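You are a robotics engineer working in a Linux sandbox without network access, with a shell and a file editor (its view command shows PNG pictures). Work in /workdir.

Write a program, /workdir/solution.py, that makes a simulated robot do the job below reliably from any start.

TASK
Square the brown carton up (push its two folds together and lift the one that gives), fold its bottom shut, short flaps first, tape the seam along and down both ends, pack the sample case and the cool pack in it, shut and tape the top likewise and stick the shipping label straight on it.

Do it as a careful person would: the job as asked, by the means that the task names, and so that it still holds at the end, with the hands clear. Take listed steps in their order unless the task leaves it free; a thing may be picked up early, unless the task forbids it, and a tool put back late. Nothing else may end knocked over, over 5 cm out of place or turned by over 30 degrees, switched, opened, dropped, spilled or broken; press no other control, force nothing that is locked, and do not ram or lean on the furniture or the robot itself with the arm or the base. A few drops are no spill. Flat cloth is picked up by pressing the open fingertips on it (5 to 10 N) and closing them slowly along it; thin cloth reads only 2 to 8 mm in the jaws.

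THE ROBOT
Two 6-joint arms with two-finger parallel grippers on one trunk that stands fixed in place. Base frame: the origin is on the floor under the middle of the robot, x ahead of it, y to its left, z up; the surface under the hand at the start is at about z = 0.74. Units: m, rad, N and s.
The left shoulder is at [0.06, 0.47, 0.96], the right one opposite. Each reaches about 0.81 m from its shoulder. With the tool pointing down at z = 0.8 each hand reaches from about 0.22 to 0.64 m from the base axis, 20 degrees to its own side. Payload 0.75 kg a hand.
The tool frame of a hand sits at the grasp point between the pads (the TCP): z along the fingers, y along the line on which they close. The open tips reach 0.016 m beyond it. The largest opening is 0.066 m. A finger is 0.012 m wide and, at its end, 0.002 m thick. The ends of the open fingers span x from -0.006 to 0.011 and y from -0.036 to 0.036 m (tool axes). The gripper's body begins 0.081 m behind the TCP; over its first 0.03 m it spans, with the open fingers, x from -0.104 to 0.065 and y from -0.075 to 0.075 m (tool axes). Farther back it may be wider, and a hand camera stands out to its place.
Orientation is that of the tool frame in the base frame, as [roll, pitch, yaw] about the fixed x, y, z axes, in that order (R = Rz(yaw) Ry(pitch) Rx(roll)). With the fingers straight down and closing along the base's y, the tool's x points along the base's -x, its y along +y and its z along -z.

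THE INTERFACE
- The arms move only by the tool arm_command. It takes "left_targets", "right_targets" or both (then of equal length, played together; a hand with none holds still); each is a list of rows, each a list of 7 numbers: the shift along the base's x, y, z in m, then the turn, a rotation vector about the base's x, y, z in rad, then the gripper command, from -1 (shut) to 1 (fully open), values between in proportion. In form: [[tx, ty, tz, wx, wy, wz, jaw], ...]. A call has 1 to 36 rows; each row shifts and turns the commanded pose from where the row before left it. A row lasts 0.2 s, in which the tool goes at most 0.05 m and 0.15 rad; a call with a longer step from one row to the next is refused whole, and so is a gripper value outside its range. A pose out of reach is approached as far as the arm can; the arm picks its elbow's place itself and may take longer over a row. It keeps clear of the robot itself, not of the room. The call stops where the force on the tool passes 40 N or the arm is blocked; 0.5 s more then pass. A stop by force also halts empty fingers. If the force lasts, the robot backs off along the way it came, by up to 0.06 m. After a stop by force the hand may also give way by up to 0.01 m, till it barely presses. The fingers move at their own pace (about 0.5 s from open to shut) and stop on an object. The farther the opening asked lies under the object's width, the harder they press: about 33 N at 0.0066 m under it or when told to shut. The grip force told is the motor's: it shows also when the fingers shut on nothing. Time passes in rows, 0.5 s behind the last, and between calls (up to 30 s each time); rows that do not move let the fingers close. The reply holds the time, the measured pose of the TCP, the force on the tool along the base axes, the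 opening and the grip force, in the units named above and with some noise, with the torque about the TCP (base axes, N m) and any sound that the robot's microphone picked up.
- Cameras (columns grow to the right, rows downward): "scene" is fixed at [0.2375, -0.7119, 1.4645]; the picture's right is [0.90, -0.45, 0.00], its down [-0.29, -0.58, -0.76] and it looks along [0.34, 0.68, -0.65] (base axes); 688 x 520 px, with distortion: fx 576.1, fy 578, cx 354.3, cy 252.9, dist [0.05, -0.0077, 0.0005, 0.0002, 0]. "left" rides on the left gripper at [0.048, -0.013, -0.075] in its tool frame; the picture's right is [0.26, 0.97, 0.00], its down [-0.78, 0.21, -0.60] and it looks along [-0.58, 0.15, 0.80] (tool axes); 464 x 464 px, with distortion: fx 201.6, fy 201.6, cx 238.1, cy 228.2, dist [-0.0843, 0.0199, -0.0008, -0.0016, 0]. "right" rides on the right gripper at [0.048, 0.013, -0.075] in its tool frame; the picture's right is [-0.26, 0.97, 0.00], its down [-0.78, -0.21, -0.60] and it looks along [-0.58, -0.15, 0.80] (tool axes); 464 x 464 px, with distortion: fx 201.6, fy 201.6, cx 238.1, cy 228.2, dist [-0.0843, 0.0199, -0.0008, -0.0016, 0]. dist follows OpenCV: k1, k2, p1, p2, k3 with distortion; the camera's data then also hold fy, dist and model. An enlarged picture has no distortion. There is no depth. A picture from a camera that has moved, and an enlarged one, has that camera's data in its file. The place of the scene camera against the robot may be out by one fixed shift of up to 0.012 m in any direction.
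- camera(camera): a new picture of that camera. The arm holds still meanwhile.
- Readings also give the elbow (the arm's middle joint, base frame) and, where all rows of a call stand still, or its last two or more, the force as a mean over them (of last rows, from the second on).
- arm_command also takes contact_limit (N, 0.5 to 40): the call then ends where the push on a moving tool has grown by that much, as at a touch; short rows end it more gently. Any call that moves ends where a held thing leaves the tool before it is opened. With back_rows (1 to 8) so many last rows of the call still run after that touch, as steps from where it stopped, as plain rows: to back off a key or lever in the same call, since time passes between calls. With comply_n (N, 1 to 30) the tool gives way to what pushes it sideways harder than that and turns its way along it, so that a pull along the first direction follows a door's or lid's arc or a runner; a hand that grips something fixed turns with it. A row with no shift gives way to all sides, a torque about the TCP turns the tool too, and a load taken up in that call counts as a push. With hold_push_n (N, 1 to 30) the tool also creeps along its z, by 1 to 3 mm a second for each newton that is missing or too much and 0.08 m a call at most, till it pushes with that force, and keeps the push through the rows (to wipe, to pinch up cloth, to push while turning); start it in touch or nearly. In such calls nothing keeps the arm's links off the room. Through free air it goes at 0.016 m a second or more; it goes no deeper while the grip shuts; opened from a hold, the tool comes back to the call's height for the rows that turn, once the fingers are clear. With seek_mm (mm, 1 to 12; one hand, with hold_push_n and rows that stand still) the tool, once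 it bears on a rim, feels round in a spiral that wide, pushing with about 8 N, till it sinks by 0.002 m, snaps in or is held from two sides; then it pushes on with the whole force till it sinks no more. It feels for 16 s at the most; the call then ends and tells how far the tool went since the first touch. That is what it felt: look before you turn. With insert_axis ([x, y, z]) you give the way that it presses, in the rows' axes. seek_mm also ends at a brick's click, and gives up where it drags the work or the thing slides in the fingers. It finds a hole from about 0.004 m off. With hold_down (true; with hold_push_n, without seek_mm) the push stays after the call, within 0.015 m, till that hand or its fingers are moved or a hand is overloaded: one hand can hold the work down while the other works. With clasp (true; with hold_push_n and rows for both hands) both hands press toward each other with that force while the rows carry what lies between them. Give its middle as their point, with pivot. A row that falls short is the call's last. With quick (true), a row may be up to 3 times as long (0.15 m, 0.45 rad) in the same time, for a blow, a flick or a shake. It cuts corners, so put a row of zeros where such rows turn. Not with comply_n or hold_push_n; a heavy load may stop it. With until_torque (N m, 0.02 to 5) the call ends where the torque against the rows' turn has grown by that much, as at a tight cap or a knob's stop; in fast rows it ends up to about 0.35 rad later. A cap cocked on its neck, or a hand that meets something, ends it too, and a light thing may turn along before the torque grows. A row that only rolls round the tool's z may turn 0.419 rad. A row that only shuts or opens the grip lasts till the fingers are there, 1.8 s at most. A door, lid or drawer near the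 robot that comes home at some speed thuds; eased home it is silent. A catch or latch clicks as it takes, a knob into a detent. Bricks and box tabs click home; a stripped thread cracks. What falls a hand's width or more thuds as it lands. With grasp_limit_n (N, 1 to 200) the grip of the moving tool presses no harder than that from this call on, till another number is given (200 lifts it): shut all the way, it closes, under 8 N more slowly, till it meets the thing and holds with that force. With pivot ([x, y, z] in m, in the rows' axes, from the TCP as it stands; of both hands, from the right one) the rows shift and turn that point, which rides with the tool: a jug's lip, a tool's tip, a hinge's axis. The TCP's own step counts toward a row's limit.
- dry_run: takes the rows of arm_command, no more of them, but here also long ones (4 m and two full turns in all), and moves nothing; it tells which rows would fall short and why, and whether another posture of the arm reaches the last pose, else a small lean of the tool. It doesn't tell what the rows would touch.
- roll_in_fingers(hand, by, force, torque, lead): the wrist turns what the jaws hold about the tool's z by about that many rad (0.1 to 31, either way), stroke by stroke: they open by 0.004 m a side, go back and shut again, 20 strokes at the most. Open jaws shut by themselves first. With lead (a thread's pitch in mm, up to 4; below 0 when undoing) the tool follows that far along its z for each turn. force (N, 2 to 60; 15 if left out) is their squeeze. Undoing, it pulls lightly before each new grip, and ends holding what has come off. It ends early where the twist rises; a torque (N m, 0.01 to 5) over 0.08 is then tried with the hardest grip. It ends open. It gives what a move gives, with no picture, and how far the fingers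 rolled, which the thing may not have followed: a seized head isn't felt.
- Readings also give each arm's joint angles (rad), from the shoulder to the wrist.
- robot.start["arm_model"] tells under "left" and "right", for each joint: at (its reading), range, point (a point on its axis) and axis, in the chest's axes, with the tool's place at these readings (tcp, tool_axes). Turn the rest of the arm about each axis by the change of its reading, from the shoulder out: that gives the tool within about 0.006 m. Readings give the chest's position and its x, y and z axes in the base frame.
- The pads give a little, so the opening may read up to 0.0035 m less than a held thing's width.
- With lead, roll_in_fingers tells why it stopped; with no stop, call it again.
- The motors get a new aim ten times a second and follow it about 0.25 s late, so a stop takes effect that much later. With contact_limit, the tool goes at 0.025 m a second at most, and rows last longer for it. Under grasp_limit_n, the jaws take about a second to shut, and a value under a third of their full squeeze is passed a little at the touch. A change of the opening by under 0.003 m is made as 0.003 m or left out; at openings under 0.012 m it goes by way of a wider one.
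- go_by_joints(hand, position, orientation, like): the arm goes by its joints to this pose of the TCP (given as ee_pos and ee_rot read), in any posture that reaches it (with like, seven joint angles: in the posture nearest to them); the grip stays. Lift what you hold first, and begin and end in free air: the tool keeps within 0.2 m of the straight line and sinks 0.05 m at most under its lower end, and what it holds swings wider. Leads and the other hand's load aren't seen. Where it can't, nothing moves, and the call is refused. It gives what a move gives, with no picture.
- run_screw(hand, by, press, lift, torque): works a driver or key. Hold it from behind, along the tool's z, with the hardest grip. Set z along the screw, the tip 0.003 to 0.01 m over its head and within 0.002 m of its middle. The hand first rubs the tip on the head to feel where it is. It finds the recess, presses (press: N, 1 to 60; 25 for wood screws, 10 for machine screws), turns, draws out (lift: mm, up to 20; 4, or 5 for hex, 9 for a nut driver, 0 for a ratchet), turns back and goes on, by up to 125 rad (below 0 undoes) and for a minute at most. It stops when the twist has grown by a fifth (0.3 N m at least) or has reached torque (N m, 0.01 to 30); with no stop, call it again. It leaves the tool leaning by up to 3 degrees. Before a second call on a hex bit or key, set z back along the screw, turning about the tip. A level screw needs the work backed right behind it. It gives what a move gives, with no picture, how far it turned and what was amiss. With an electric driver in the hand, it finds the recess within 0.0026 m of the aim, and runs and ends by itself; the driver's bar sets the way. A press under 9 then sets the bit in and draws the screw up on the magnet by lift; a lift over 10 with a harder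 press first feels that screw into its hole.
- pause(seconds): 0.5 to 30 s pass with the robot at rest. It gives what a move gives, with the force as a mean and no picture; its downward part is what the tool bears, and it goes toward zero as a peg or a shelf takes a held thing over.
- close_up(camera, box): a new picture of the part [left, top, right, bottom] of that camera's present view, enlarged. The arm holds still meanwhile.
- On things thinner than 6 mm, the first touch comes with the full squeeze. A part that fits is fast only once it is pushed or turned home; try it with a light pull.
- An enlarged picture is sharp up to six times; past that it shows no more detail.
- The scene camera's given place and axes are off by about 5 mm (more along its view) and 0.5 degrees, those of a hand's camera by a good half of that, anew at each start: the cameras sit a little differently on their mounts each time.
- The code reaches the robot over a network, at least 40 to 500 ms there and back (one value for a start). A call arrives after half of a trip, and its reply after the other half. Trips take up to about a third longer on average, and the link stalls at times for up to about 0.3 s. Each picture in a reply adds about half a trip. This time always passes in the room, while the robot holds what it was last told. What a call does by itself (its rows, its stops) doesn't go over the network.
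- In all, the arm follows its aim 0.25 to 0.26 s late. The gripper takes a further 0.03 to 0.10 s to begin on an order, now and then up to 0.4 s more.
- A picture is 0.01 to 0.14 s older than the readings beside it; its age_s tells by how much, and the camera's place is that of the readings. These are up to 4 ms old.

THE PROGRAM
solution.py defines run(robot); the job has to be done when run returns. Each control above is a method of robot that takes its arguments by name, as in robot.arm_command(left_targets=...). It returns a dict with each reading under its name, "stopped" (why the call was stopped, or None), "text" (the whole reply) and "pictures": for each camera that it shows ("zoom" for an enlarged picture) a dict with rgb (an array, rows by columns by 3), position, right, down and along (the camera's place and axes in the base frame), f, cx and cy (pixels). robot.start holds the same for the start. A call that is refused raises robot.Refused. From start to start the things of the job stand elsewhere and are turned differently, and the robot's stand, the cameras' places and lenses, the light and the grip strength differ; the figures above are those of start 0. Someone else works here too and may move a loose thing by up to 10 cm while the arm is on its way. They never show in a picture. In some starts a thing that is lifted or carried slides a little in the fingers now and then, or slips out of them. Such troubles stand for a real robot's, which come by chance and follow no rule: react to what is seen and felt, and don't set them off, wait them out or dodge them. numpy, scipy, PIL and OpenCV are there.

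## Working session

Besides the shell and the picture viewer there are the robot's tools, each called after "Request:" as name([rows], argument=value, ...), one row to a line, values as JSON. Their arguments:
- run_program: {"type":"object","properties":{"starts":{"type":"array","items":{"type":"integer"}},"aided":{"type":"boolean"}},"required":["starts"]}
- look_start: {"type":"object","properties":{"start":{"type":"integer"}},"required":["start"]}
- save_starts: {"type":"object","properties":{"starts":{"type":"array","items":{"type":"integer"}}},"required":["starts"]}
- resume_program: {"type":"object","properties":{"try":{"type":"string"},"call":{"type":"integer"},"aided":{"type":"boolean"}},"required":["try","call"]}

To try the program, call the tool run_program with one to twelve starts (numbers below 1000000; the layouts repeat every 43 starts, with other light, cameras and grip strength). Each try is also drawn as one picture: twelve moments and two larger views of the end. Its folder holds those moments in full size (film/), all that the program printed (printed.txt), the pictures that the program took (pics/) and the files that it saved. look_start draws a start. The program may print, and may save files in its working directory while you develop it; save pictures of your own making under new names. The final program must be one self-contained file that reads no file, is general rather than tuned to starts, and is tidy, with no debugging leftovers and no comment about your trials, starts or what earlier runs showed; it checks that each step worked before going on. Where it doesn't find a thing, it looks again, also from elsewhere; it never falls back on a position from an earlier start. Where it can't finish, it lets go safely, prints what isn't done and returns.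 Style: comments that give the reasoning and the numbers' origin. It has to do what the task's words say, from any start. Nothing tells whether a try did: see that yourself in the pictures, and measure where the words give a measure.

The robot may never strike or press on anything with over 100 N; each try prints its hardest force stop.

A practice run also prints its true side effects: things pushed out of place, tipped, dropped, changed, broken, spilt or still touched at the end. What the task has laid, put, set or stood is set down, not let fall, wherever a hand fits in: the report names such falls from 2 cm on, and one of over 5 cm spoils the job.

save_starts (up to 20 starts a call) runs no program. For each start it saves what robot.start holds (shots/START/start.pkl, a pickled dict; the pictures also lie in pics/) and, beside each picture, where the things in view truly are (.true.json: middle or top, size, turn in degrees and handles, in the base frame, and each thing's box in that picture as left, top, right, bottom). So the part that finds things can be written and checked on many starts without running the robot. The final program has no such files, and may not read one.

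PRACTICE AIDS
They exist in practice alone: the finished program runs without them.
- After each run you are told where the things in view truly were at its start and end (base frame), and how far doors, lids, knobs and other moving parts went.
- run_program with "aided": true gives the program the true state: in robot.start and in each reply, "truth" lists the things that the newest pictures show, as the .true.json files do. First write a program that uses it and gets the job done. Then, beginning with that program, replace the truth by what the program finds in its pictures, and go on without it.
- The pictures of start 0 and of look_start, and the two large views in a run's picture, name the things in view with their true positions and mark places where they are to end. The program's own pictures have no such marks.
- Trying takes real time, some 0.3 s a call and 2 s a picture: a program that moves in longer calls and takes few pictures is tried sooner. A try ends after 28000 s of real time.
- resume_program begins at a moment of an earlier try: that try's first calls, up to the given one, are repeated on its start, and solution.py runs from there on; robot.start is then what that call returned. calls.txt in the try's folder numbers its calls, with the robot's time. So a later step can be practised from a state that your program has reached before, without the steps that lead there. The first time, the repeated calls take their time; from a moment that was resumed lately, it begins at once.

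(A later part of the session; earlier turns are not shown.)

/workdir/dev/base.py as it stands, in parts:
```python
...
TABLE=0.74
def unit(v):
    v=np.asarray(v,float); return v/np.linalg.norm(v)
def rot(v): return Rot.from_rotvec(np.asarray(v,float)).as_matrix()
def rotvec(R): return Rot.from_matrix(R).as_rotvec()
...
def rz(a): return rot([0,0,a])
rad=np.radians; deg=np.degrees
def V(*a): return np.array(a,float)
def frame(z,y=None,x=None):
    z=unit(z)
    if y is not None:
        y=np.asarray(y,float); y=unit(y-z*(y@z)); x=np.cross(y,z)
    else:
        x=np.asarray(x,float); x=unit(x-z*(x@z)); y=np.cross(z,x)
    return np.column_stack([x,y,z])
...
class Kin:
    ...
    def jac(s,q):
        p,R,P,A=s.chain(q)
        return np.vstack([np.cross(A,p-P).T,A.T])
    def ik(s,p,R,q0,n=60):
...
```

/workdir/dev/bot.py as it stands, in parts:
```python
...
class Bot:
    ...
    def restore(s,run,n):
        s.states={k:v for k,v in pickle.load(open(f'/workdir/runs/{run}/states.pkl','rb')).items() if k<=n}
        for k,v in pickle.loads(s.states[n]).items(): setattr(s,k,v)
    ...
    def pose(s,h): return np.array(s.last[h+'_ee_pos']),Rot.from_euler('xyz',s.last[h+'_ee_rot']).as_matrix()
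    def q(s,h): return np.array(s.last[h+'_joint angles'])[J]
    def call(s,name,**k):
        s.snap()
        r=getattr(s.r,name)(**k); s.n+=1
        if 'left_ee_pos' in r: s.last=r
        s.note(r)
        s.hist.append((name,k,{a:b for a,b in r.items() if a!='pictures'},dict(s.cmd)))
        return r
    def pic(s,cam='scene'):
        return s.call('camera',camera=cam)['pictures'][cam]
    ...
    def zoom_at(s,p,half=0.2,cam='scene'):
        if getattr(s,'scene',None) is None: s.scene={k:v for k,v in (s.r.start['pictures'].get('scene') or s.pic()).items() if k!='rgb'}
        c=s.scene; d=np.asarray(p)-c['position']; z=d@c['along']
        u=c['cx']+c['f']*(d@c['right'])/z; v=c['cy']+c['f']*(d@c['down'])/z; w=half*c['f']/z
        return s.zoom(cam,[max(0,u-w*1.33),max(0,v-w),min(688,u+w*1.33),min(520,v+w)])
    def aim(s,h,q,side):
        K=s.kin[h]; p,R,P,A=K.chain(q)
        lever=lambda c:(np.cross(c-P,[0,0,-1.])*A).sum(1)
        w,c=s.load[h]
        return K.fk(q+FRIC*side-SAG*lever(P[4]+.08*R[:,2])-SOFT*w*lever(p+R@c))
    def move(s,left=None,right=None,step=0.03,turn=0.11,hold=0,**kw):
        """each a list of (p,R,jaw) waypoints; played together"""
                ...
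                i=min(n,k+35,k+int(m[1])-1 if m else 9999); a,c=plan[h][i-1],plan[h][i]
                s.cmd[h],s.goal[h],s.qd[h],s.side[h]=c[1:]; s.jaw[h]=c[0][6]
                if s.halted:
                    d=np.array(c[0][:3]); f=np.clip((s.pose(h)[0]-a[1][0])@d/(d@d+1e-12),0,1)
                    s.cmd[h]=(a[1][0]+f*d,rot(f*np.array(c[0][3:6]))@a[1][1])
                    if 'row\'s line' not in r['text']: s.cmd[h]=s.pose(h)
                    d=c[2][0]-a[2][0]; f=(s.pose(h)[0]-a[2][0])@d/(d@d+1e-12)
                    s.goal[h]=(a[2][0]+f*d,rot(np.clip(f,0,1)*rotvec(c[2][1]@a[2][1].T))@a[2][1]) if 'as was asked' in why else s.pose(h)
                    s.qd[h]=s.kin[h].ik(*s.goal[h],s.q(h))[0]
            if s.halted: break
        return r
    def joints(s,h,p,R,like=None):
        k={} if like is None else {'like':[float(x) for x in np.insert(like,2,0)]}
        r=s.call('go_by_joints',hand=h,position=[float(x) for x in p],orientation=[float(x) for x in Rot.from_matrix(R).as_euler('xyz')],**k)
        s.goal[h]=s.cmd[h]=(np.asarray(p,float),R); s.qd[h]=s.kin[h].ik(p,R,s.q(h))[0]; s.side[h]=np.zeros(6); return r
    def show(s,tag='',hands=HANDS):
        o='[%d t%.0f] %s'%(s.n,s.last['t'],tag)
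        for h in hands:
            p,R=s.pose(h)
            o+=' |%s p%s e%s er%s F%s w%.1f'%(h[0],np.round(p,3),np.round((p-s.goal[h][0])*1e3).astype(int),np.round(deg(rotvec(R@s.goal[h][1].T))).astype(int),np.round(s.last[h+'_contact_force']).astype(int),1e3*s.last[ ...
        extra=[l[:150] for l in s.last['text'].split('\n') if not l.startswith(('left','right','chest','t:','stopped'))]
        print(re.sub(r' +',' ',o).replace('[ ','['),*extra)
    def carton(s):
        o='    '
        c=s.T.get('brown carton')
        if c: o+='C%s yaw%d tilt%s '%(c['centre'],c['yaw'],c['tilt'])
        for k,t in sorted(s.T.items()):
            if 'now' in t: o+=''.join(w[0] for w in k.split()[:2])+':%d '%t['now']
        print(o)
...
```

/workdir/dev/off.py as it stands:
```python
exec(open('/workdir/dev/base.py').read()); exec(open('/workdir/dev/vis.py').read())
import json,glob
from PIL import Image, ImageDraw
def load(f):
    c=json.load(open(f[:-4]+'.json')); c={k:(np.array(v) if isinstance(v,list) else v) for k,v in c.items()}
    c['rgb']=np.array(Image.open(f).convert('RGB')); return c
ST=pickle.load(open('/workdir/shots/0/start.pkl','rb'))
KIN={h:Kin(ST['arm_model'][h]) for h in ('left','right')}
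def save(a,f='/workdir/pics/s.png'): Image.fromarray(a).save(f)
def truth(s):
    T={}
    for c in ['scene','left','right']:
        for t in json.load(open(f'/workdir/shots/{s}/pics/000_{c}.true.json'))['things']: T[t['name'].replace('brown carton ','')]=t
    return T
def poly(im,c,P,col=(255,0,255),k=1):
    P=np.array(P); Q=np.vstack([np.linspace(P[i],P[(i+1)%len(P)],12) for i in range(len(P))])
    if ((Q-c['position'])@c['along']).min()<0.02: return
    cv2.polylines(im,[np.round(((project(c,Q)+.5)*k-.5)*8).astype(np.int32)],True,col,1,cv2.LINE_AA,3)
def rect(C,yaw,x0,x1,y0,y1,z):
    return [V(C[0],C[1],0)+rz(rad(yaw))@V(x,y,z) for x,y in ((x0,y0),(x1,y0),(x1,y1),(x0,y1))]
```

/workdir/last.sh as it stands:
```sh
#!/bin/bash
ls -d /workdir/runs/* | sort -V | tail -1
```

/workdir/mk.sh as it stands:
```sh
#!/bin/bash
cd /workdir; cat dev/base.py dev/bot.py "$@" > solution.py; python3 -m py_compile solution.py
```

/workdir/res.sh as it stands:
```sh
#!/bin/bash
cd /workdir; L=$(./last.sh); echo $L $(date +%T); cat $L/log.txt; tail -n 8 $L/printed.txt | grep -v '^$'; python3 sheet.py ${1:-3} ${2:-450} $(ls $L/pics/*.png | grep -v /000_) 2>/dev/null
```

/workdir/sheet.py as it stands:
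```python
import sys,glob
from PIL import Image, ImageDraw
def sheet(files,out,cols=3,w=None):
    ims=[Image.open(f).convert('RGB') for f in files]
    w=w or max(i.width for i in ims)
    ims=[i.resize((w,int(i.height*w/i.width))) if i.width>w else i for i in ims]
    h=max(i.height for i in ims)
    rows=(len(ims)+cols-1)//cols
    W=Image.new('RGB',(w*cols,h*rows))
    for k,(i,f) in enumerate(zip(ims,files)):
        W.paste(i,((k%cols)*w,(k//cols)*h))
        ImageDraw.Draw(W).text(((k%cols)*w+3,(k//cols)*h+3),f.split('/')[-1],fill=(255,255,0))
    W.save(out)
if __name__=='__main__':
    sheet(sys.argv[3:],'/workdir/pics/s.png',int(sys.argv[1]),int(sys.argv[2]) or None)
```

View /workdir/pics/s.png

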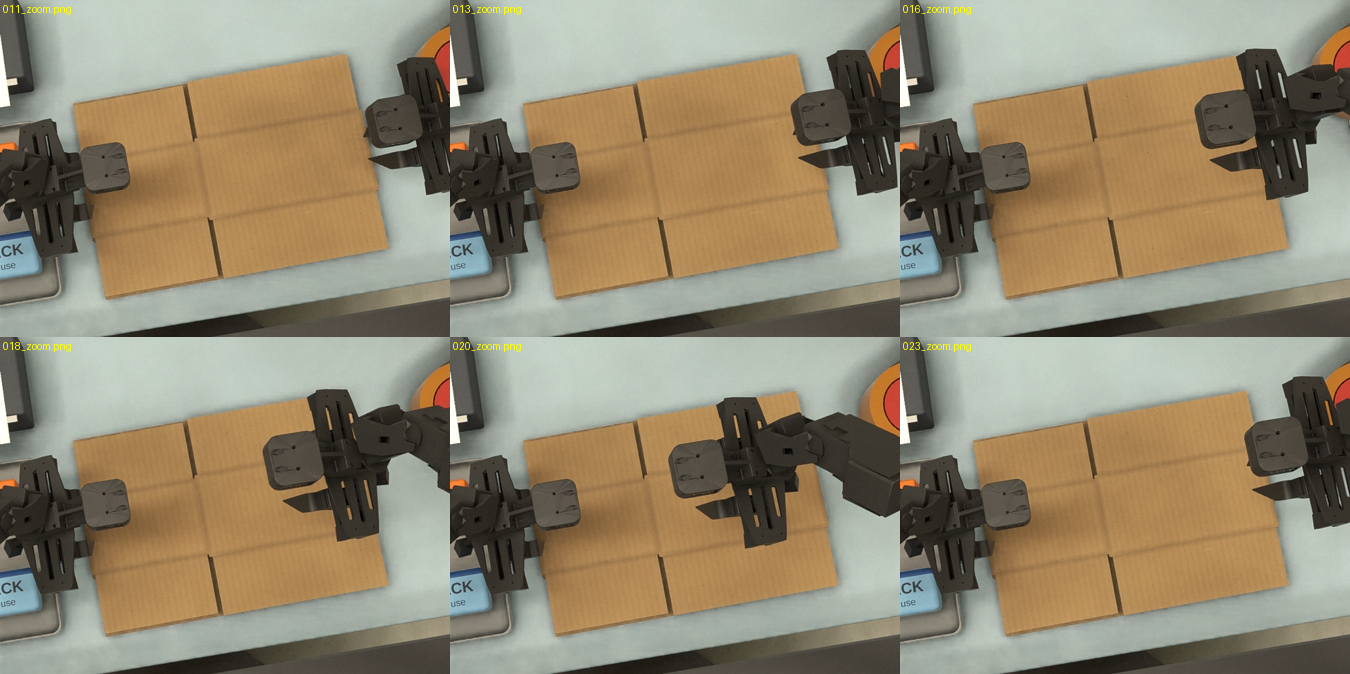

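```bash
cd /workdir; python3 - <<'E'
exec(open('/workdir/dev/off.py').read())
H=pickle.load(open('runs/012_start24/hist.pkl','rb')); S=pickle.load(open('runs/012_start24/states.pkl','rb'))
for h in ('left','right'):
  K=KIN[h]
  for i,(n,k,r,cmd) in enumerate(H):
    if h+'_targets' not in k: continue
    st=pickle.loads(S[i+1]); q=np.array(r[h+'_joint angles'])[J]; qc=K.ik(*st['cmd'][h],q)[0]
    print(h[0],i+1,'q',np.round(q,2),'side',np.round(st['side'][h],1),'q-qc',np.round((q-qc)*1e3).astype(int),'tau',np.round(K.jac(q).T@np.r_[r[h+'_contact_force'],r[h+'_wrist_torque']],1)[:5])
E
```

```text
l 3 q [ 0.78  0.58  1.76  0.5   0.58 -1.18] side [ 0.4  1.   1.   1.  -1.  -1. ] q-qc [ 0  7  0 -4  1  4] tau [ 0.3 -1.4 -1.1  0.2 -0.2]
l 4 q [ 0.78  0.64  1.76  0.54  0.55 -1.23] side [ 0.4  1.  -1.   1.  -1.  -1. ] q-qc [  0   1   3 -13  19  20] tau [-0.4 -1.3 -0.5  0.1 -0.1]
l 6 q [ 0.78  0.64  1.75  0.53  0.55 -1.22] side [ 0.4 -0.2 -0.9  0.  -0.   0.1] q-qc [  0  21   7 -13  13  18] tau [ 0.1  1.6  0.7 -0.1 -0.1]
l 7 q [ 0.79  0.64  1.73  0.52  0.56 -1.19] side [ 1.  1. -1. -1.  1.  1.] q-qc [-4 -8 13 -5 13 11] tau [ 0.   0.7  1.6 -0.1  0.6]
r 3 q [ 0.2   0.38  2.26  0.99  0.64 -2.22] side [-1.  1.  1.  1. -1. -1.] q-qc [-3  0  5 -6  0 -1] tau [-0.3 -1.1 -1.1  0.1 -0. ]
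r 5 q [ 0.2   0.46  2.25  1.08  0.61 -2.33] side [-1.  1. -1.  1. -1. -1.] q-qc [-3 -5 12 -9  4  4] tau [ 0.2 -1.2  0.5 -0.   0.6]
r 6 q [ 0.2   0.45  2.24  1.06  0.61 -2.3 ] side [-1.  -0.7 -0.8 -0.9 -0.3  1. ] q-qc [  4  14  10 -15  -2  18] tau [-0.1  1.5  1.2 -0.3 -0.2]
r 7 q [ 0.27  0.45  2.23  1.1   0.58 -2.28] side [ 1.  1. -1.  1. -1.  1.] q-qc [ -5 -12  19  -5  -3  -6] tau [ 0.4  0.1  1.3 -0.4  0.6]
r 8 q [ 0.31  0.36  2.21  0.98  0.62 -2.1 ] side [ 1. -1. -1. -1.  1.  1.] q-qc [ -8  15  12 -12  -5   2] tau [-0.3  1.6  1.1 -0.3 -0.3]
r 10 q [ 0.42  0.25  2.14  0.82  0.69 -1.79] side [ 1. -1. -1. -1.  1.  1.] q-qc [ -7  13  14 -11   4   2] tau [ 0.2  1.2  1.1 -0.2  0. ]
r 12 q [ 0.55  0.23  2.03  0.72  0.72 -1.54] side [ 1.  1. -1. -1.  1.  1.] q-qc [ -7 -11  16 -13   2   2] tau [ 0.6  0.5  2.2 -0.3  1. ]
r 14 q [ 0.61  0.26  1.95  0.69  0.71 -1.45] side [ 1.   1.  -1.  -1.  -0.7  1. ] q-qc [ -7  -9  16 -11  12  -1] tau [-0.   0.1  1.7 -0.3  1. ]
r 16 q [ 0.7   0.35  1.85  0.66  0.69 -1.35] side [ 1.  1. -1. -1. -1.  1.] q-qc [ -7  -6  14 -14  14   1] tau [ 0.4  0.2  1.6 -0.1  1. ]
r 18 q [ 0.43  0.15  2.1   0.71  0.78 -1.64] side [-1.  -1.   1.   0.9  1.  -1. ] q-qc [  3  11  -3 -20   0  15] tau [-0.2  0.1 -1.6  0.2 -1. ]
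r 20 q [ 0.19  0.08  2.2   0.71  0.88 -1.85] side [-1. -1.  1. -1.  1. -1.] q-qc [ 0 12 -1 -3 -3  3] tau [-0.1  0.5 -1.3  0.3 -1.1]
```

```bash
cd /workdir
cat > dev/e2.py <<'E'
def main(b):
    C=V(.367,-.028,TABLE); Rc=rz(rad(-90))
    P=lambda x,y,z: C+Rc@V(x,y,z)
    tip=lambda p,R,j=None: (p-0.016*R[:,2],R,j)
    RL=Rc@frame([0.4,0,-1],y=[0,1,0]); RR=Rc@frame([-0.6,0,-1],y=[0,-1,0])
    b.joints('left',P(-.125,0,.2),RL); b.joints('right',P(.275,0,.2),RR)
    b.move(left=tip(P(-.118,0,.03),RL,-0.2),right=tip(P(.268,0,.03),RR,-0.2)); b.show('over')
    b.move(left=tip(P(-.118,0,-.003),RL),right=tip(P(.268,0,-.003),RR),step=.01); b.show('down')
    z={h:b.pose(h)[0][2]+.016*R[2,2]-TABLE for h,R in (('left',RL),('right',RR))}
    print(z)
    b.move(right=tip(P(.268,0,z['right']+.002),RR)); b.show('up')
    for x in (.255,.245,.235,.225):
        b.move(right=tip(P(x,0,z['right']+.002),RR),step=.005); b.show('in'); b.carton()
    b.pic('right'); b.pic('left')
    for ths in ([5,10,15],[25,35,45],[55,65,75],[82,90],[100,110]):
        W=[]
        for th in rad(ths):
            r=0.125-0.01*min(1,th/0.5)
            W.append(tip(P(.1+r*np.cos(th)+0.008*np.sin(th),0,z['right']+r*np.sin(th)),RR))
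        b.move(right=W,step=0.01); b.show(str(ths[-1])); b.zoom_at(P(.05,0,.05)); b.carton()
    b.move(right=tip(P(.19,0,.13),RR),step=0.01); b.show('back'); b.zoom_at(P(.05,0,.05)); b.carton()
    b.move(right=tip(P(.27,0,.13),RR),step=0.01); b.show('back'); b.carton()
    for i in range(2): b.call('pause',seconds=5); b.carton()
E
./mk.sh dev/e2.py
```

```text
(no output)
```

Request:
run_program(starts=[24], aided=true)

```text
start 24: the program ran to its end; ended at 40 s after 26 calls; force stops 3, the hardest at 44 N; side effects: none; picture: runs/013_start24/film.png
truly, at the start (base frame, m): brown carton middle [0.367, -0.028, 0.742], turned -90.0 degrees; sample case middle [0.414, 0.22, 0.771], turned -90.0 degrees; brown carton inside top [0.322, -0.028, 0.816], turned -90.0 degrees; cool pack middle [0.31, 0.22, 0.761], turned -90.0 degrees; shipping label middle [0.536, 0.19, 0.815], turned -90.0 degrees; brown carton left wall middle [0.367, 0.005, 0.748], turned to 2.0 degrees (shut 90.0, open 0.0); brown carton left bottom flap middle [0.283, 0.005, 0.748], turned to 0.0 degrees (shut 90.0, open 0.0); brown carton front bottom flap middle [0.279, -0.028, 0.742], turned to 0.0 degrees (shut 90.0, open 0.0); brown carton back wall middle [0.367, -0.173, 0.751], turned to 178.0 degrees (shut 90.0, open 0.0); brown carton left top flap middle [0.451, 0.005, 0.748], turned to 0.0 degrees (shut 90.0, open 0.0); brown carton back bottom flap middle [0.279, -0.173, 0.751], turned to 0.0 degrees (shut 90.0, open 0.0); brown carton front top flap middle [0.455, -0.028, 0.742], turned to 0.0 degrees (shut 90.0, open 0.0); brown carton back top flap middle [0.455, -0.173, 0.751], turned to 0.0 degrees (shut 90.0, open 0.0); cold goods tray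 middle [0.362, 0.22, 0.748], turned -90.0 degrees; label feeder middle [0.562, 0.19, 0.777], turned -90.0 degrees; red tape gun middle [0.407, -0.4, 0.769], turned 0.0 degrees
truly, at the end (base frame, m): brown carton middle [0.399, 0.014, 0.742], turned -90.0 degrees; sample case middle [0.422, 0.244, 0.771], turned -84.0 degrees; brown carton inside top [0.354, 0.015, 0.816], turned -90.0 degrees; cool pack middle [0.317, 0.229, 0.761], turned -86.0 degrees; shipping label middle [0.536, 0.19, 0.815], turned -90.0 degrees; brown carton left wall middle [0.399, 0.055, 0.777], turned to 26.0 degrees (shut 90.0, open 0.0); cold goods tray middle [0.368, 0.232, 0.748], turned -86.0 degrees; brown carton left top flap middle [0.482, 0.055, 0.777], turned to 0.0 degrees (shut 90.0, open 0.0); brown carton left bottom flap middle [0.315, 0.055, 0.777], turned to 0.0 degrees (shut 90.0, open 0.0); brown carton front top flap middle [0.486, 0.014, 0.742], turned to 0.3 degrees (shut 90.0, open 0.0); brown carton front bottom flap middle [0.311, 0.015, 0.742], turned to 0.2 degrees (shut 90.0, open 0.0); red tape gun middle [0.408, -0.4, 0.769], turned -1.0 degrees; label feeder middle [0.562, 0.19, 0.777], turned -90.0 degrees; brown carton right wall middle [0.398, -0.157, 0.774], turned to 26.0 degrees (shut 90.0, open 0.0); brown carton right bottom flap middle [0.315, -0.156, 0.774], turned to -0.0 degrees (shut 90.0, open 0.0); brown carton back wall middle [0.398, -0.116, 0.809], turned to 154.0 degrees (shut 90.0, open 0.0)
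truly, parts that move: brown carton left wall turns from 90 (shut) to 0 (open) degrees: 2 at the start, 2 to 70.2 on the way, 26 at the end; brown carton left bottom flap turns from 90 (shut) to 0 (open) degrees: 0 at the start, 0 to 0 on the way, 0 at the end; brown carton front bottom flap turns from 90 (shut) to 0 (open) degrees: 0 at the start, 0 to 0.2 on the way, 0.2 at the end; brown carton back wall turns from 90 (shut) to 0 (open) degrees: 178 at the start, 109.8 to 178 on the way, 154 at the end; brown carton left top flap turns from 90 (shut) to 0 (open) degrees: 0 at the start, 0 to 0 on the way, 0 at the end; brown carton back bottom flap turns from 90 (shut) to 0 (open) degrees: 0 at the start, 0 to 0 on the way, 0 at the end; brown carton front top flap turns from 90 (shut) to 0 (open) degrees: 0 at the start, 0 to 0.3 on the way, 0.3 at the end; brown carton back top flap turns from 90 (shut) to 0 (open) degrees: 0 at the start, 0 to 0 on the way, 0 at the end
```

```bash
/workdir/res.sh 4 400
```

```text
/workdir/runs/013_start24 06:30:49
[3 t7] over |l p[0.366 0.096 0.783] e[-1 0 -2] er[0 0 0] F[1 0 2] w25.9 |r p[0.364 -0.306 0.782] e[-3 -2 -2] er[0 0 0] F[0 0 3] w25.9
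  STOP stopped in row 4 (right hand): the force on the tool passed its limit at 44 N (the readings are from after the stop); the commanded pose is now the measured one []
[4 t8] down |l p[0.365 0.097 0.757] e[0 0 0] er[0 0 0] F[-1 2 6] w25.4 |r p[0.365 -0.307 0.759] e[0 0 0] er[0 0 0] F[-6 -4 10] w24.8 stops so far: 1, the hardest at 44 N
{'left': np.float64(0.002244372945835904), 'right': np.float64(0.005080113188599356)}
[5 t9] up |l p[0.365 0.097 0.757] e[0 0 0] er[0 0 0] F[-3 3 4] w25.4 |r p[0.371 -0.304 0.762] e[4 0 1] er[0 -1 0] F[-2 0 -4] w25.9 stops so far: 1, the hardest at 44 N
[6 t10] in |l p[0.365 0.097 0.757] e[0 0 0] er[0 0 0] F[-2 2 4] w25.4 |r p[0.372 -0.291 0.763] e[4 0 2] er[0 -1 0] F[-2 -2 0] w25.9 stops so far: 1, the hardest at 44 N
    C[0.367, -0.028, 0.742] yaw-90 tilt0 bb:0 bt:0 bw:178 fb:0 ft:0 lb:0 lt:0 lw:2 
[7 t11] in |l p[0.365 0.097 0.757] e[0 0 0] er[0 0 0] F[-4 3 3] w25.6 |r p[0.373 -0.282 0.763] e[6 -1 2] er[0 -1 0] F[-3 -2 4] w25.9 stops so far: 1, the hardest at 44 N
    C[0.366, -0.019, 0.742] yaw-89 tilt0 bb:0 bt:0 bw:178 fb:0 ft:0 lb:0 lt:0 lw:2 
[8 t13] in |l p[0.367 0.099 0.757] e[2 2 0] er[0 0 0] F[-1 2 2] w25.9 |r p[0.375 -0.278 0.763] e[8 -7 2] er[0 -1 -1] F[-3 -6 2] w25.9 stops so far: 1, the hardest at 44 N
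    C[0.367, -0.015, 0.742] yaw-89 tilt0 bb:0 bt:0 bw:178 fb:0 ft:0 lb:0 lt:0 lw:2 
[9 t14] in |l p[0.37 0.103 0.757] e[5 5 0] er[0 0 0] F[0 5 4] w25.9 |r p[0.378 -0.274 0.762] e[10 -13 1] er[-1 -1 -2] F[-2 -9 2] w25.9 stops so far: 1, the hardest at 44 N
    C[0.37, -0.011, 0.742] yaw-90 tilt0 bb:0 bt:0 bw:178 fb:0 ft:0 lb:0 lt:0 lw:2 
[12 t15] 15 |l p[0.373 0.104 0.757] e[8 7 0] er[0 -1 0] F[-1 6 4] w25.9 |r p[0.379 -0.27 0.789] e[12 -16 -1] er[-1 -1 -2] F[-1 -10 -4] w25.9 stops so far: 1, the hardest at 44 N
    C[0.372, -0.009, 0.75] yaw-90 tilt4 bt:0 bw:178 ft:0 lb:0 lt:0 lw:2 rb:0 rt:0 rw:2 
[14 t18] 45 |l p[0.373 0.105 0.757] e[8 8 0] er[0 -1 0] F[-1 7 5] w25.8 |r p[0.384 -0.241 0.846] e[16 -17 6] er[-1 -2 -2] F[-1 -11 2] w25.9 stops so far: 1, the hardest at 44 N
    C[0.373, -0.009, 0.742] yaw-89 tilt0 bt:0 bw:142 fb:0 ft:0 lb:0 lt:0 lw:37 rb:0 rt:0 rw:37 
[16 t20] 75 |l p[0.374 0.106 0.757] e[9 9 0] er[0 0 1] F[-3 8 7] w25.8 |r p[0.388 -0.185 0.891] e[21 -11 21] er[1 -3 -2] F[-9 -16 24] w26.6 stops so far: 1, the hardest at 44 N
    C[0.375, -0.009, 0.743] yaw-89 tilt1 bt:0 bw:112 fb:0 ft:0 lb:0 lt:0 lw:67 rb:0 rt:0 rw:67 
  STOP stopped in row 4 (right hand): the force on the tool passed its limit at 40 N (the readings are from after the stop); the commanded pose is now the measured one []
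[18 t22] 90 |l p[0.38 0.112 0.757] e[14 15 0] er[0 0 2] F[-4 3 8] w25.6 |r p[0.401 -0.171 0.896] e[0 0 0] er[0 0 0] F[3 0 1] w25.9 stops so far: 2, the hardest at 44 N
    C[0.384, -0.004, 0.743] yaw-87 tilt1 bt:0 bw:110 fb:0 ft:0 lb:0 lt:0 lw:70 rb:0 rt:0 rw:70 
  STOP stopped in row 10 (right hand): the force on the tool passed its limit at 41 N (the readings are from after the stop); the commanded pose is now the measured one []
[20 t24] 110 |l p[0.399 0.132 0.757] e[34 35 0] er[1 -1 3] F[-1 3 7] w26.2 |r p[0.416 -0.153 0.895] e[0 0 0] er[0 0 0] F[4 0 1] w25.9 stops so far: 3, the hardest at 44 N
    C[0.4, 0.016, 0.742] yaw-90 tilt0 bt:0 bw:110 fb:0 ft:0 lb:0 lt:0 lw:69 rb:0 rt:0 rw:69 
[22 t27] back |l p[0.399 0.132 0.757] e[34 35 0] er[1 -1 2] F[-1 2 2] w26.2 |r p[0.367 -0.223 0.891] e[0 3 7] er[1 -1 0] F[5 2 -2] w25.9 stops so far: 3, the hardest at 44 N
    C[0.399, 0.014, 0.742] yaw-90 tilt0 bb:0 bw:154 fb:0 ft:0 lb:0 lt:0 lw:26 rb:0 rw:26 
[24 t29] back |l p[0.399 0.132 0.757] e[34 35 0] er[1 -1 2] F[-1 2 2] w26.1 |r p[0.366 -0.303 0.891] e[-1 3 7] er[0 -1 0] F[5 1 -3] w25.9 stops so far: 3, the hardest at 44 N
    C[0.399, 0.014, 0.742] yaw-90 tilt0 bw:154 fb:0 ft:0 lb:0 lt:0 lw:26 rb:0 rw:26 
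    C[0.399, 0.014, 0.742] yaw-90 tilt0 bw:154 fb:0 ft:0 lb:0 lt:0 lw:26 rb:0 rw:26 
    C[0.399, 0.014, 0.742] yaw-90 tilt0 bw:154 fb:0 ft:0 lb:0 lt:0 lw:26 rb:0 rw:26 
```

View /workdir/pics/s.png

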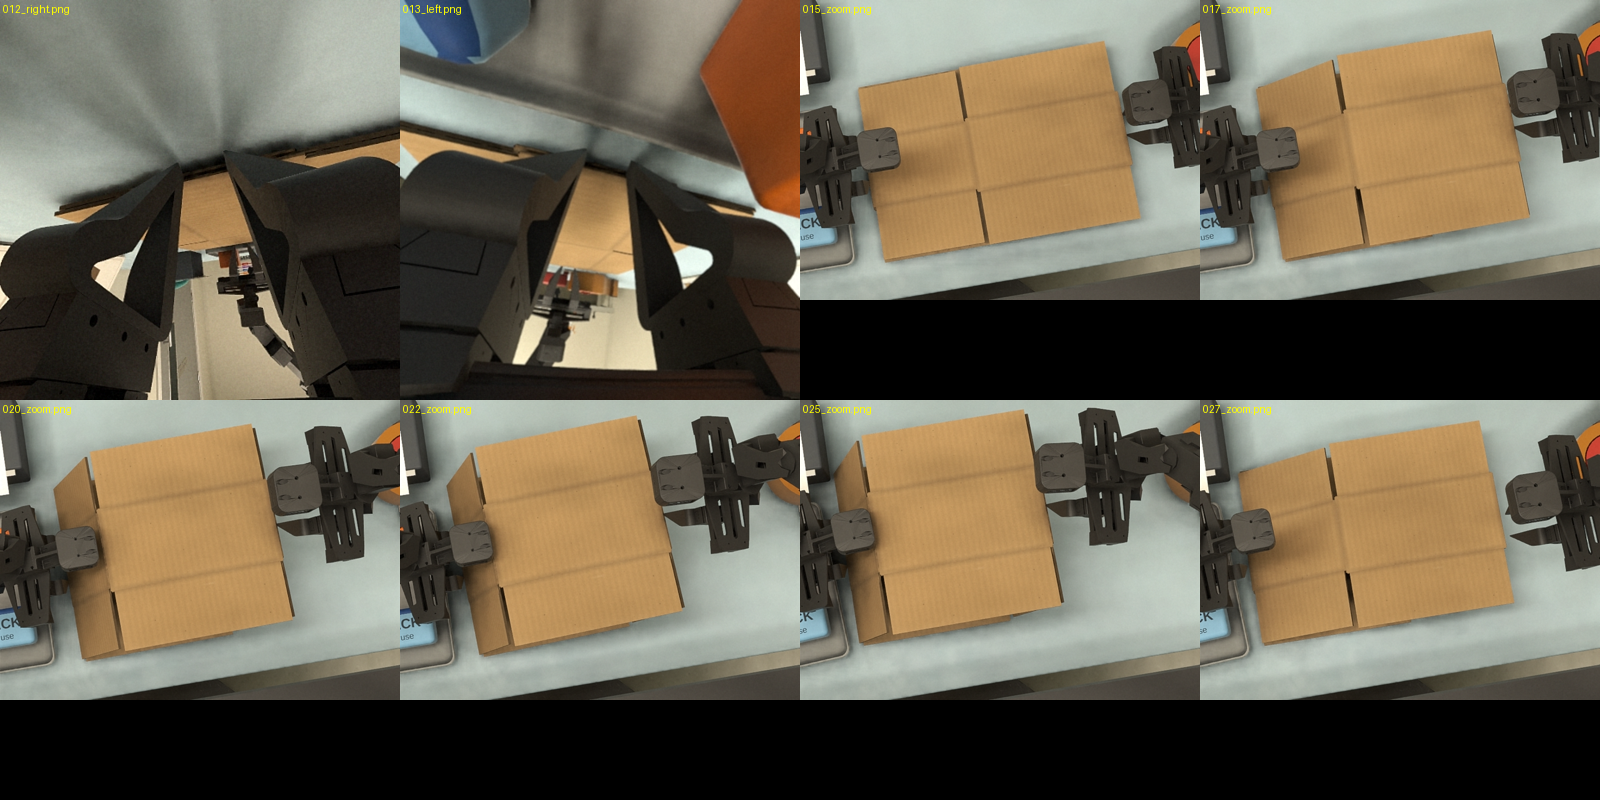

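```bash
cd /workdir
python3 - <<'E'
s=open('/workdir/dev/bot.py').read()
s=s.replace("""                    s.qd[h]=s.kin[h].ik(*s.goal[h],s.q(h))[0]
""","""                    s.qd[h]=s.kin[h].ik(*s.goal[h],s.q(h))[0]
                    if 'as was asked' in why and np.abs(c[0][:3]).max()>1e-4:
                        d=unit(c[0][:3]); s.cmd[h]=(s.cmd[h][0]+d*(d@(s.aim(h,s.qd[h],s.side[h])[0]-s.cmd[h][0])),s.cmd[h][1])
""")
s=s.replace("    def joints(","""    def trim(s,*hands,gain=1.):
        for h in hands:
            p,R=s.pose(h); s.cmd[h]=(s.cmd[h][0]+gain*(p-s.goal[h][0]),rot(gain*rotvec(R@s.goal[h][1].T))@s.cmd[h][1])
    def joints(""")
open('/workdir/dev/bot.py','w').write(s)
E
cat > dev/e2.py <<'E'
def main(b):
    C=V(.367,-.028,TABLE); Rc=rz(rad(-90))
    P=lambda x,y,z: C+Rc@V(x,y,z)
    def L(x,z,t):
        t=rad(t); R=Rc@frame([np.sin(t),0,-np.cos(t)],y=[0,1,0]); return (P(x,0,z)-0.016*R[:,2],R,0.3)
    def Rr(x,z,t=20):
        t=rad(t); R=Rc@frame([-np.sin(t),0,-np.cos(t)],x=[0,-1,0]); return (P(x,0,z)-0.016*R[:,2]-.033*(Rc@V(np.cos(t),0,-np.sin(t))),R,1)
    b.joints('left',*L(-.125,.2,20)[:2]); b.joints('right',*Rr(.27,.2)[:2])
    b.move(left=L(-.118,.02,20),right=Rr(.265,.02)); b.show('over')
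    b.move(left=L(-.118,-.02,20),contact_limit=4); zl=.02+b.goal['left'][0][2]-L(0,.02,20)[0][2]
    b.move(right=Rr(.265,-.02),contact_limit=4); zr=.02+b.goal['right'][0][2]-Rr(0,.02)[0][2]; b.show('down'); print(zl,zr)
    b.move(right=Rr(.265,zr+.003)); b.show('up')
    for x in (.25,.235,.225):
        b.move(right=Rr(x,zr+.003),step=.005); b.show('in'); b.carton()
    W=.145
    def at(th,xa,drop,back=0):
        th=rad(th); return Rr(xa+.21+W*np.cos(th)+back,zr+W*np.sin(th)-drop)
    b.move(right=[at(t,-.125,0) for t in (5,10,20,30)],step=.01); b.show('30'); b.carton()
    b.move(left=[L(-.118,zl+.004,20)]+[L(-.118+.015*k,zl+.004,20+4*k) for k in range(1,6)],right=[at(30,-.125,0)]+[at(30+9*k,-.125+.015*k+.003*k,.002*k) for k in range(1,6)],step=.01); b.show('75'); b.zoom_at(P(.05,0,.05)); b.carton()
    b.move(right=at(80,-.035,.022),step=.005); b.show('80'); b.zoom_at(P(.05,0,.05)); b.carton()
    b.move(left=[L(-.06,zl+.01,40),L(-.1,.2,30),L(-.3,.25,20)]); b.show('left off'); b.zoom_at(P(.05,0,.05)); b.carton()
    for ths in ([90,100],[110,120],[130,135]):
        b.move(right=[at(t,-.035,.022,.01+.0003*(t-90)) for t in ths],step=0.01); b.show(str(ths[-1])); b.zoom_at(P(.05,0,.05)); b.carton()
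    b.move(right=[at(t,-.035,.012,.02) for t in (120,105,90,80)]+[Rr(.25,.25)],step=0.01); b.show('back'); b.zoom_at(P(.05,0,.05)); b.carton()
    for i in range(1): b.call('pause',seconds=10); b.carton()
E
./mk.sh dev/e2.py
```

```text
(no output)
```

Request:
run_program(starts=[24], aided=true)

```text
start 24: the program ran to its end; ended at 49 s after 25 calls; force stops 1, the hardest at 40 N; side effects: none; picture: runs/014_start24/film.png
truly, at the start (base frame, m): brown carton middle [0.367, -0.028, 0.742], turned -90.0 degrees; sample case middle [0.414, 0.22, 0.771], turned -90.0 degrees; brown carton inside top [0.322, -0.028, 0.816], turned -90.0 degrees; cool pack middle [0.31, 0.22, 0.761], turned -90.0 degrees; shipping label middle [0.536, 0.19, 0.815], turned -90.0 degrees; brown carton left wall middle [0.367, 0.005, 0.748], turned to 2.0 degrees (shut 90.0, open 0.0); brown carton left bottom flap middle [0.283, 0.005, 0.748], turned to 0.0 degrees (shut 90.0, open 0.0); brown carton front bottom flap middle [0.279, -0.028, 0.742], turned to 0.0 degrees (shut 90.0, open 0.0); brown carton back wall middle [0.367, -0.173, 0.751], turned to 178.0 degrees (shut 90.0, open 0.0); brown carton left top flap middle [0.451, 0.005, 0.748], turned to 0.0 degrees (shut 90.0, open 0.0); brown carton back bottom flap middle [0.279, -0.173, 0.751], turned to 0.0 degrees (shut 90.0, open 0.0); brown carton front top flap middle [0.455, -0.028, 0.742], turned to 0.0 degrees (shut 90.0, open 0.0); brown carton back top flap middle [0.455, -0.173, 0.751], turned to 0.0 degrees (shut 90.0, open 0.0); cold goods tray middle [0.362, 0.22, 0.748], turned -90.0 degrees; label feeder middle [0.562, 0.19, 0.777], turned -90.0 degrees; red tape gun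 middle [0.407, -0.4, 0.769], turned 0.0 degrees
truly, at the end (base frame, m): brown carton middle [0.392, -0.054, 0.742], turned -90.0 degrees; sample case middle [0.416, 0.22, 0.771], turned -88.0 degrees; brown carton inside top [0.348, -0.054, 0.816], turned -90.0 degrees; cool pack middle [0.31, 0.22, 0.761], turned -90.0 degrees; shipping label middle [0.536, 0.19, 0.815], turned -90.0 degrees; brown carton back wall middle [0.391, -0.199, 0.751], turned to 178.0 degrees (shut 90.0, open 0.0); brown carton back bottom flap middle [0.304, -0.199, 0.75], turned to 0.3 degrees (shut 90.0, open 0.0); cold goods tray middle [0.362, 0.22, 0.748], turned -90.0 degrees; brown carton back top flap middle [0.479, -0.2, 0.751], turned to 0.3 degrees (shut 90.0, open 0.0); red tape gun middle [0.407, -0.4, 0.769], turned 0.0 degrees; label feeder middle [0.562, 0.19, 0.777], turned -90.0 degrees; brown carton front bottom flap middle [0.305, -0.054, 0.742], turned to 0.1 degrees (shut 90.0, open 0.0); brown carton left wall middle [0.392, -0.022, 0.748], turned to 2.0 degrees (shut 90.0, open 0.0); brown carton left bottom flap middle [0.309, -0.021, 0.748], turned to 0.1 degrees (shut 90.0, open 0.0); brown carton front top flap middle [0.48, -0.055, 0.742], turned to -0.1 degrees (shut 90.0, open 0.0); brown carton left top flap middle [0.476, -0.022, 0.748], turned to 0.2 degrees (shut 90.0, open 0.0)
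truly, parts that move: brown carton left wall turns from 90 (shut) to 0 (open) degrees: 2 at the start, 2 to 2 on the way, 2 at the end; brown carton left bottom flap turns from 90 (shut) to 0 (open) degrees: 0 at the start, 0 to 0.1 on the way, 0.1 at the end; brown carton front bottom flap turns from 90 (shut) to 0 (open) degrees: 0 at the start, 0 to 0.1 on the way, 0.1 at the end; brown carton back wall turns from 90 (shut) to 0 (open) degrees: 178 at the start, 178 to 178 on the way, 178 at the end; brown carton left top flap turns from 90 (shut) to 0 (open) degrees: 0 at the start, 0 to 0.2 on the way, 0.2 at the end; brown carton back bottom flap turns from 90 (shut) to 0 (open) degrees: 0 at the start, 0 to 0.3 on the way, 0.3 at the end; brown carton front top flap turns from 90 (shut) to 0 (open) degrees: 0 at the start, -0.1 to 0 on the way, -0.1 at the end; brown carton back top flap turns from 90 (shut) to 0 (open) degrees: 0 at the start, 0 to 0.3 on the way, 0.3 at the end
```

```bash
/workdir/res.sh 4 400
```

```text
/workdir/runs/014_start24 06:34:52
[3 t6] over |l p[0.367 0.096 0.773] e[0 1 -2] er[0 0 0] F[0 1 3] w43.0 |r p[0.364 -0.269 0.784] e[-3 -2 -2] er[0 0 0] F[0 -1 2] w65.9
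  STOP stopped in row 2 (left hand): th []
  STOP stopped in row 2 (right hand): t []
[5 t10] down |l p[0.366 0.098 0.758] e[-1 2 0] er[0 0 0] F[-1 1 0] w42.9 |r p[0.364 -0.268 0.768] e[-4 -1 0] er[0 1 -1] F[1 -1 4] w65.8
0.0026649180607631884 0.0016782533334828154
[6 t10] up |l p[0.366 0.098 0.758] e[-2 2 0] er[0 0 0] F[-2 1 0] w42.9 |r p[0.364 -0.268 0.771] e[-3 -1 0] er[0 0 0] F[-1 0 -4] w65.9
[7 t12] in |l p[0.366 0.098 0.758] e[-2 2 0] er[0 0 0] F[-1 1 1] w42.9 |r p[0.368 -0.253 0.774] e[0 -1 3] er[0 -1 0] F[-3 -1 1] w65.9
    C[0.367, -0.027, 0.742] yaw-90 tilt0 bb:0 bt:0 bw:178 fb:0 ft:0 lb:0 lt:0 lw:2 
[8 t13] in |l p[0.366 0.098 0.758] e[-2 2 0] er[0 0 0] F[-1 0 0] w43.0 |r p[0.37 -0.241 0.773] e[3 -4 2] er[0 0 0] F[-4 -4 1] w65.9
    C[0.365, -0.016, 0.742] yaw-89 tilt0 bb:0 bt:0 bw:178 fb:0 ft:0 lb:0 lt:0 lw:2 
[9 t14] in |l p[0.369 0.101 0.757] e[2 5 0] er[0 0 0] F[0 3 2] w43.0 |r p[0.373 -0.238 0.773] e[6 -10 2] er[0 -1 -1] F[-3 -6 1] w65.9
    C[0.368, -0.013, 0.742] yaw-89 tilt0 bb:0 bt:0 bw:178 fb:0 ft:0 lb:0 lt:0 lw:2 
[10 t16] 30 |l p[0.369 0.102 0.757] e[2 6 0] er[1 0 0] F[-1 5 4] w43.0 |r p[0.375 -0.228 0.841] e[8 -15 1] er[-1 0 -1] F[0 -8 -4] w65.9
    C[0.369, -0.01, 0.762] yaw-89 tilt11 bb:0 bt:0 bw:178 fb:0 ft:0 lb:0 lt:0 lw:2 
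  STOP stopped in row 11 (left hand): the force on the tool passed its limit at 40 N (the readings are from after the stop); the commanded pose is now the measured one []
[11 t19] 75 |l p[0.395 0.063 0.756] e[0 0 0] er[0 0 0] F[-4 17 12] w42.9 |r p[0.39 -0.256 0.898] e[0 0 0] er[0 0 0] F[0 -6 4] w65.9 stops so far: 1, the hardest at 40 N
    C[0.393, -0.05, 0.781] yaw-91 tilt20 bb:0 bt:0 bw:178 fb:0 ft:0 lb:0 lt:0 lw:2 rb:0 rt:0 rw:2 
[13 t22] 80 |l p[0.393 0.067 0.757] e[-3 4 0] er[2 0 -1] F[2 -4 0] w42.9 |r p[0.364 -0.193 0.891] e[-3 9 2] er[1 0 1] F[-3 -2 0] w65.9 stops so far: 1, the hardest at 40 N
    C[0.392, -0.054, 0.742] yaw-90 tilt0 bb:0 bt:0 bw:178 fb:0 ft:0 lb:0 lt:0 lw:2 
[15 t26] left off |l p[0.368 0.28 1.017] e[2 3 12] er[2 -1 -2] F[4 -2 0] w43.0 |r p[0.365 -0.192 0.892] e[-2 10 3] er[1 -1 0] F[-4 -2 0] w65.9 stops so far: 1, the hardest at 40 N
    C[0.392, -0.054, 0.742] yaw-90 tilt0 bb:0 bt:0 bw:178 fb:0 ft:0 lb:0 lt:0 lw:2 
[17 t28] 100 |l p[0.368 0.281 1.016] e[1 3 11] er[2 -1 -2] F[4 -2 0] w43.0 |r p[0.365 -0.156 0.891] e[-2 9 2] er[1 -1 1] F[-4 -3 0] w65.9 stops so far: 1, the hardest at 40 N
    C[0.392, -0.054, 0.742] yaw-90 tilt0 bb:0 bt:0 bw:178 fb:0 ft:0 lb:0 lt:0 lw:2 
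[19 t30] 120 |l p[0.367 0.281 1.016] e[0 4 11] er[2 -1 -2] F[4 -2 -1] w43.0 |r p[0.362 -0.114 0.873] e[-5 10 2] er[1 -1 1] F[-2 -4 1] w65.9 stops so far: 1, the hardest at 40 N
    C[0.392, -0.054, 0.742] yaw-90 tilt0 bb:0 bt:0 bw:178 fb:0 ft:0 lb:0 lt:0 lw:2 
[21 t32] 135 |l p[0.367 0.281 1.016] e[0 4 11] er[2 -1 -2] F[4 -2 0] w43.0 |r p[0.364 -0.09 0.85 ] e[-3 9 2] er[1 -1 1] F[-4 -4 2] w65.9 stops so far: 1, the hardest at 40 N
    C[0.392, -0.054, 0.742] yaw-90 tilt0 bb:0 bt:0 bw:178 fb:0 ft:0 lb:0 lt:0 lw:2 
[23 t38] back |l p[0.366 0.282 1.016] e[-1 4 11] er[2 -1 -2] F[3 -2 0] w43.0 |r p[0.363 -0.243 1.018] e[-4 10 2] er[1 -1 1] F[1 0 -4] w65.9 stops so far: 1, the hardest at 40 N
    C[0.392, -0.054, 0.742] yaw-90 tilt0 bb:0 bt:0 bw:178 fb:0 ft:0 lb:0 lt:0 lw:2 
    C[0.392, -0.054, 0.742] yaw-90 tilt0 bb:0 bt:0 bw:178 fb:0 ft:0 lb:0 lt:0 lw:2 
```

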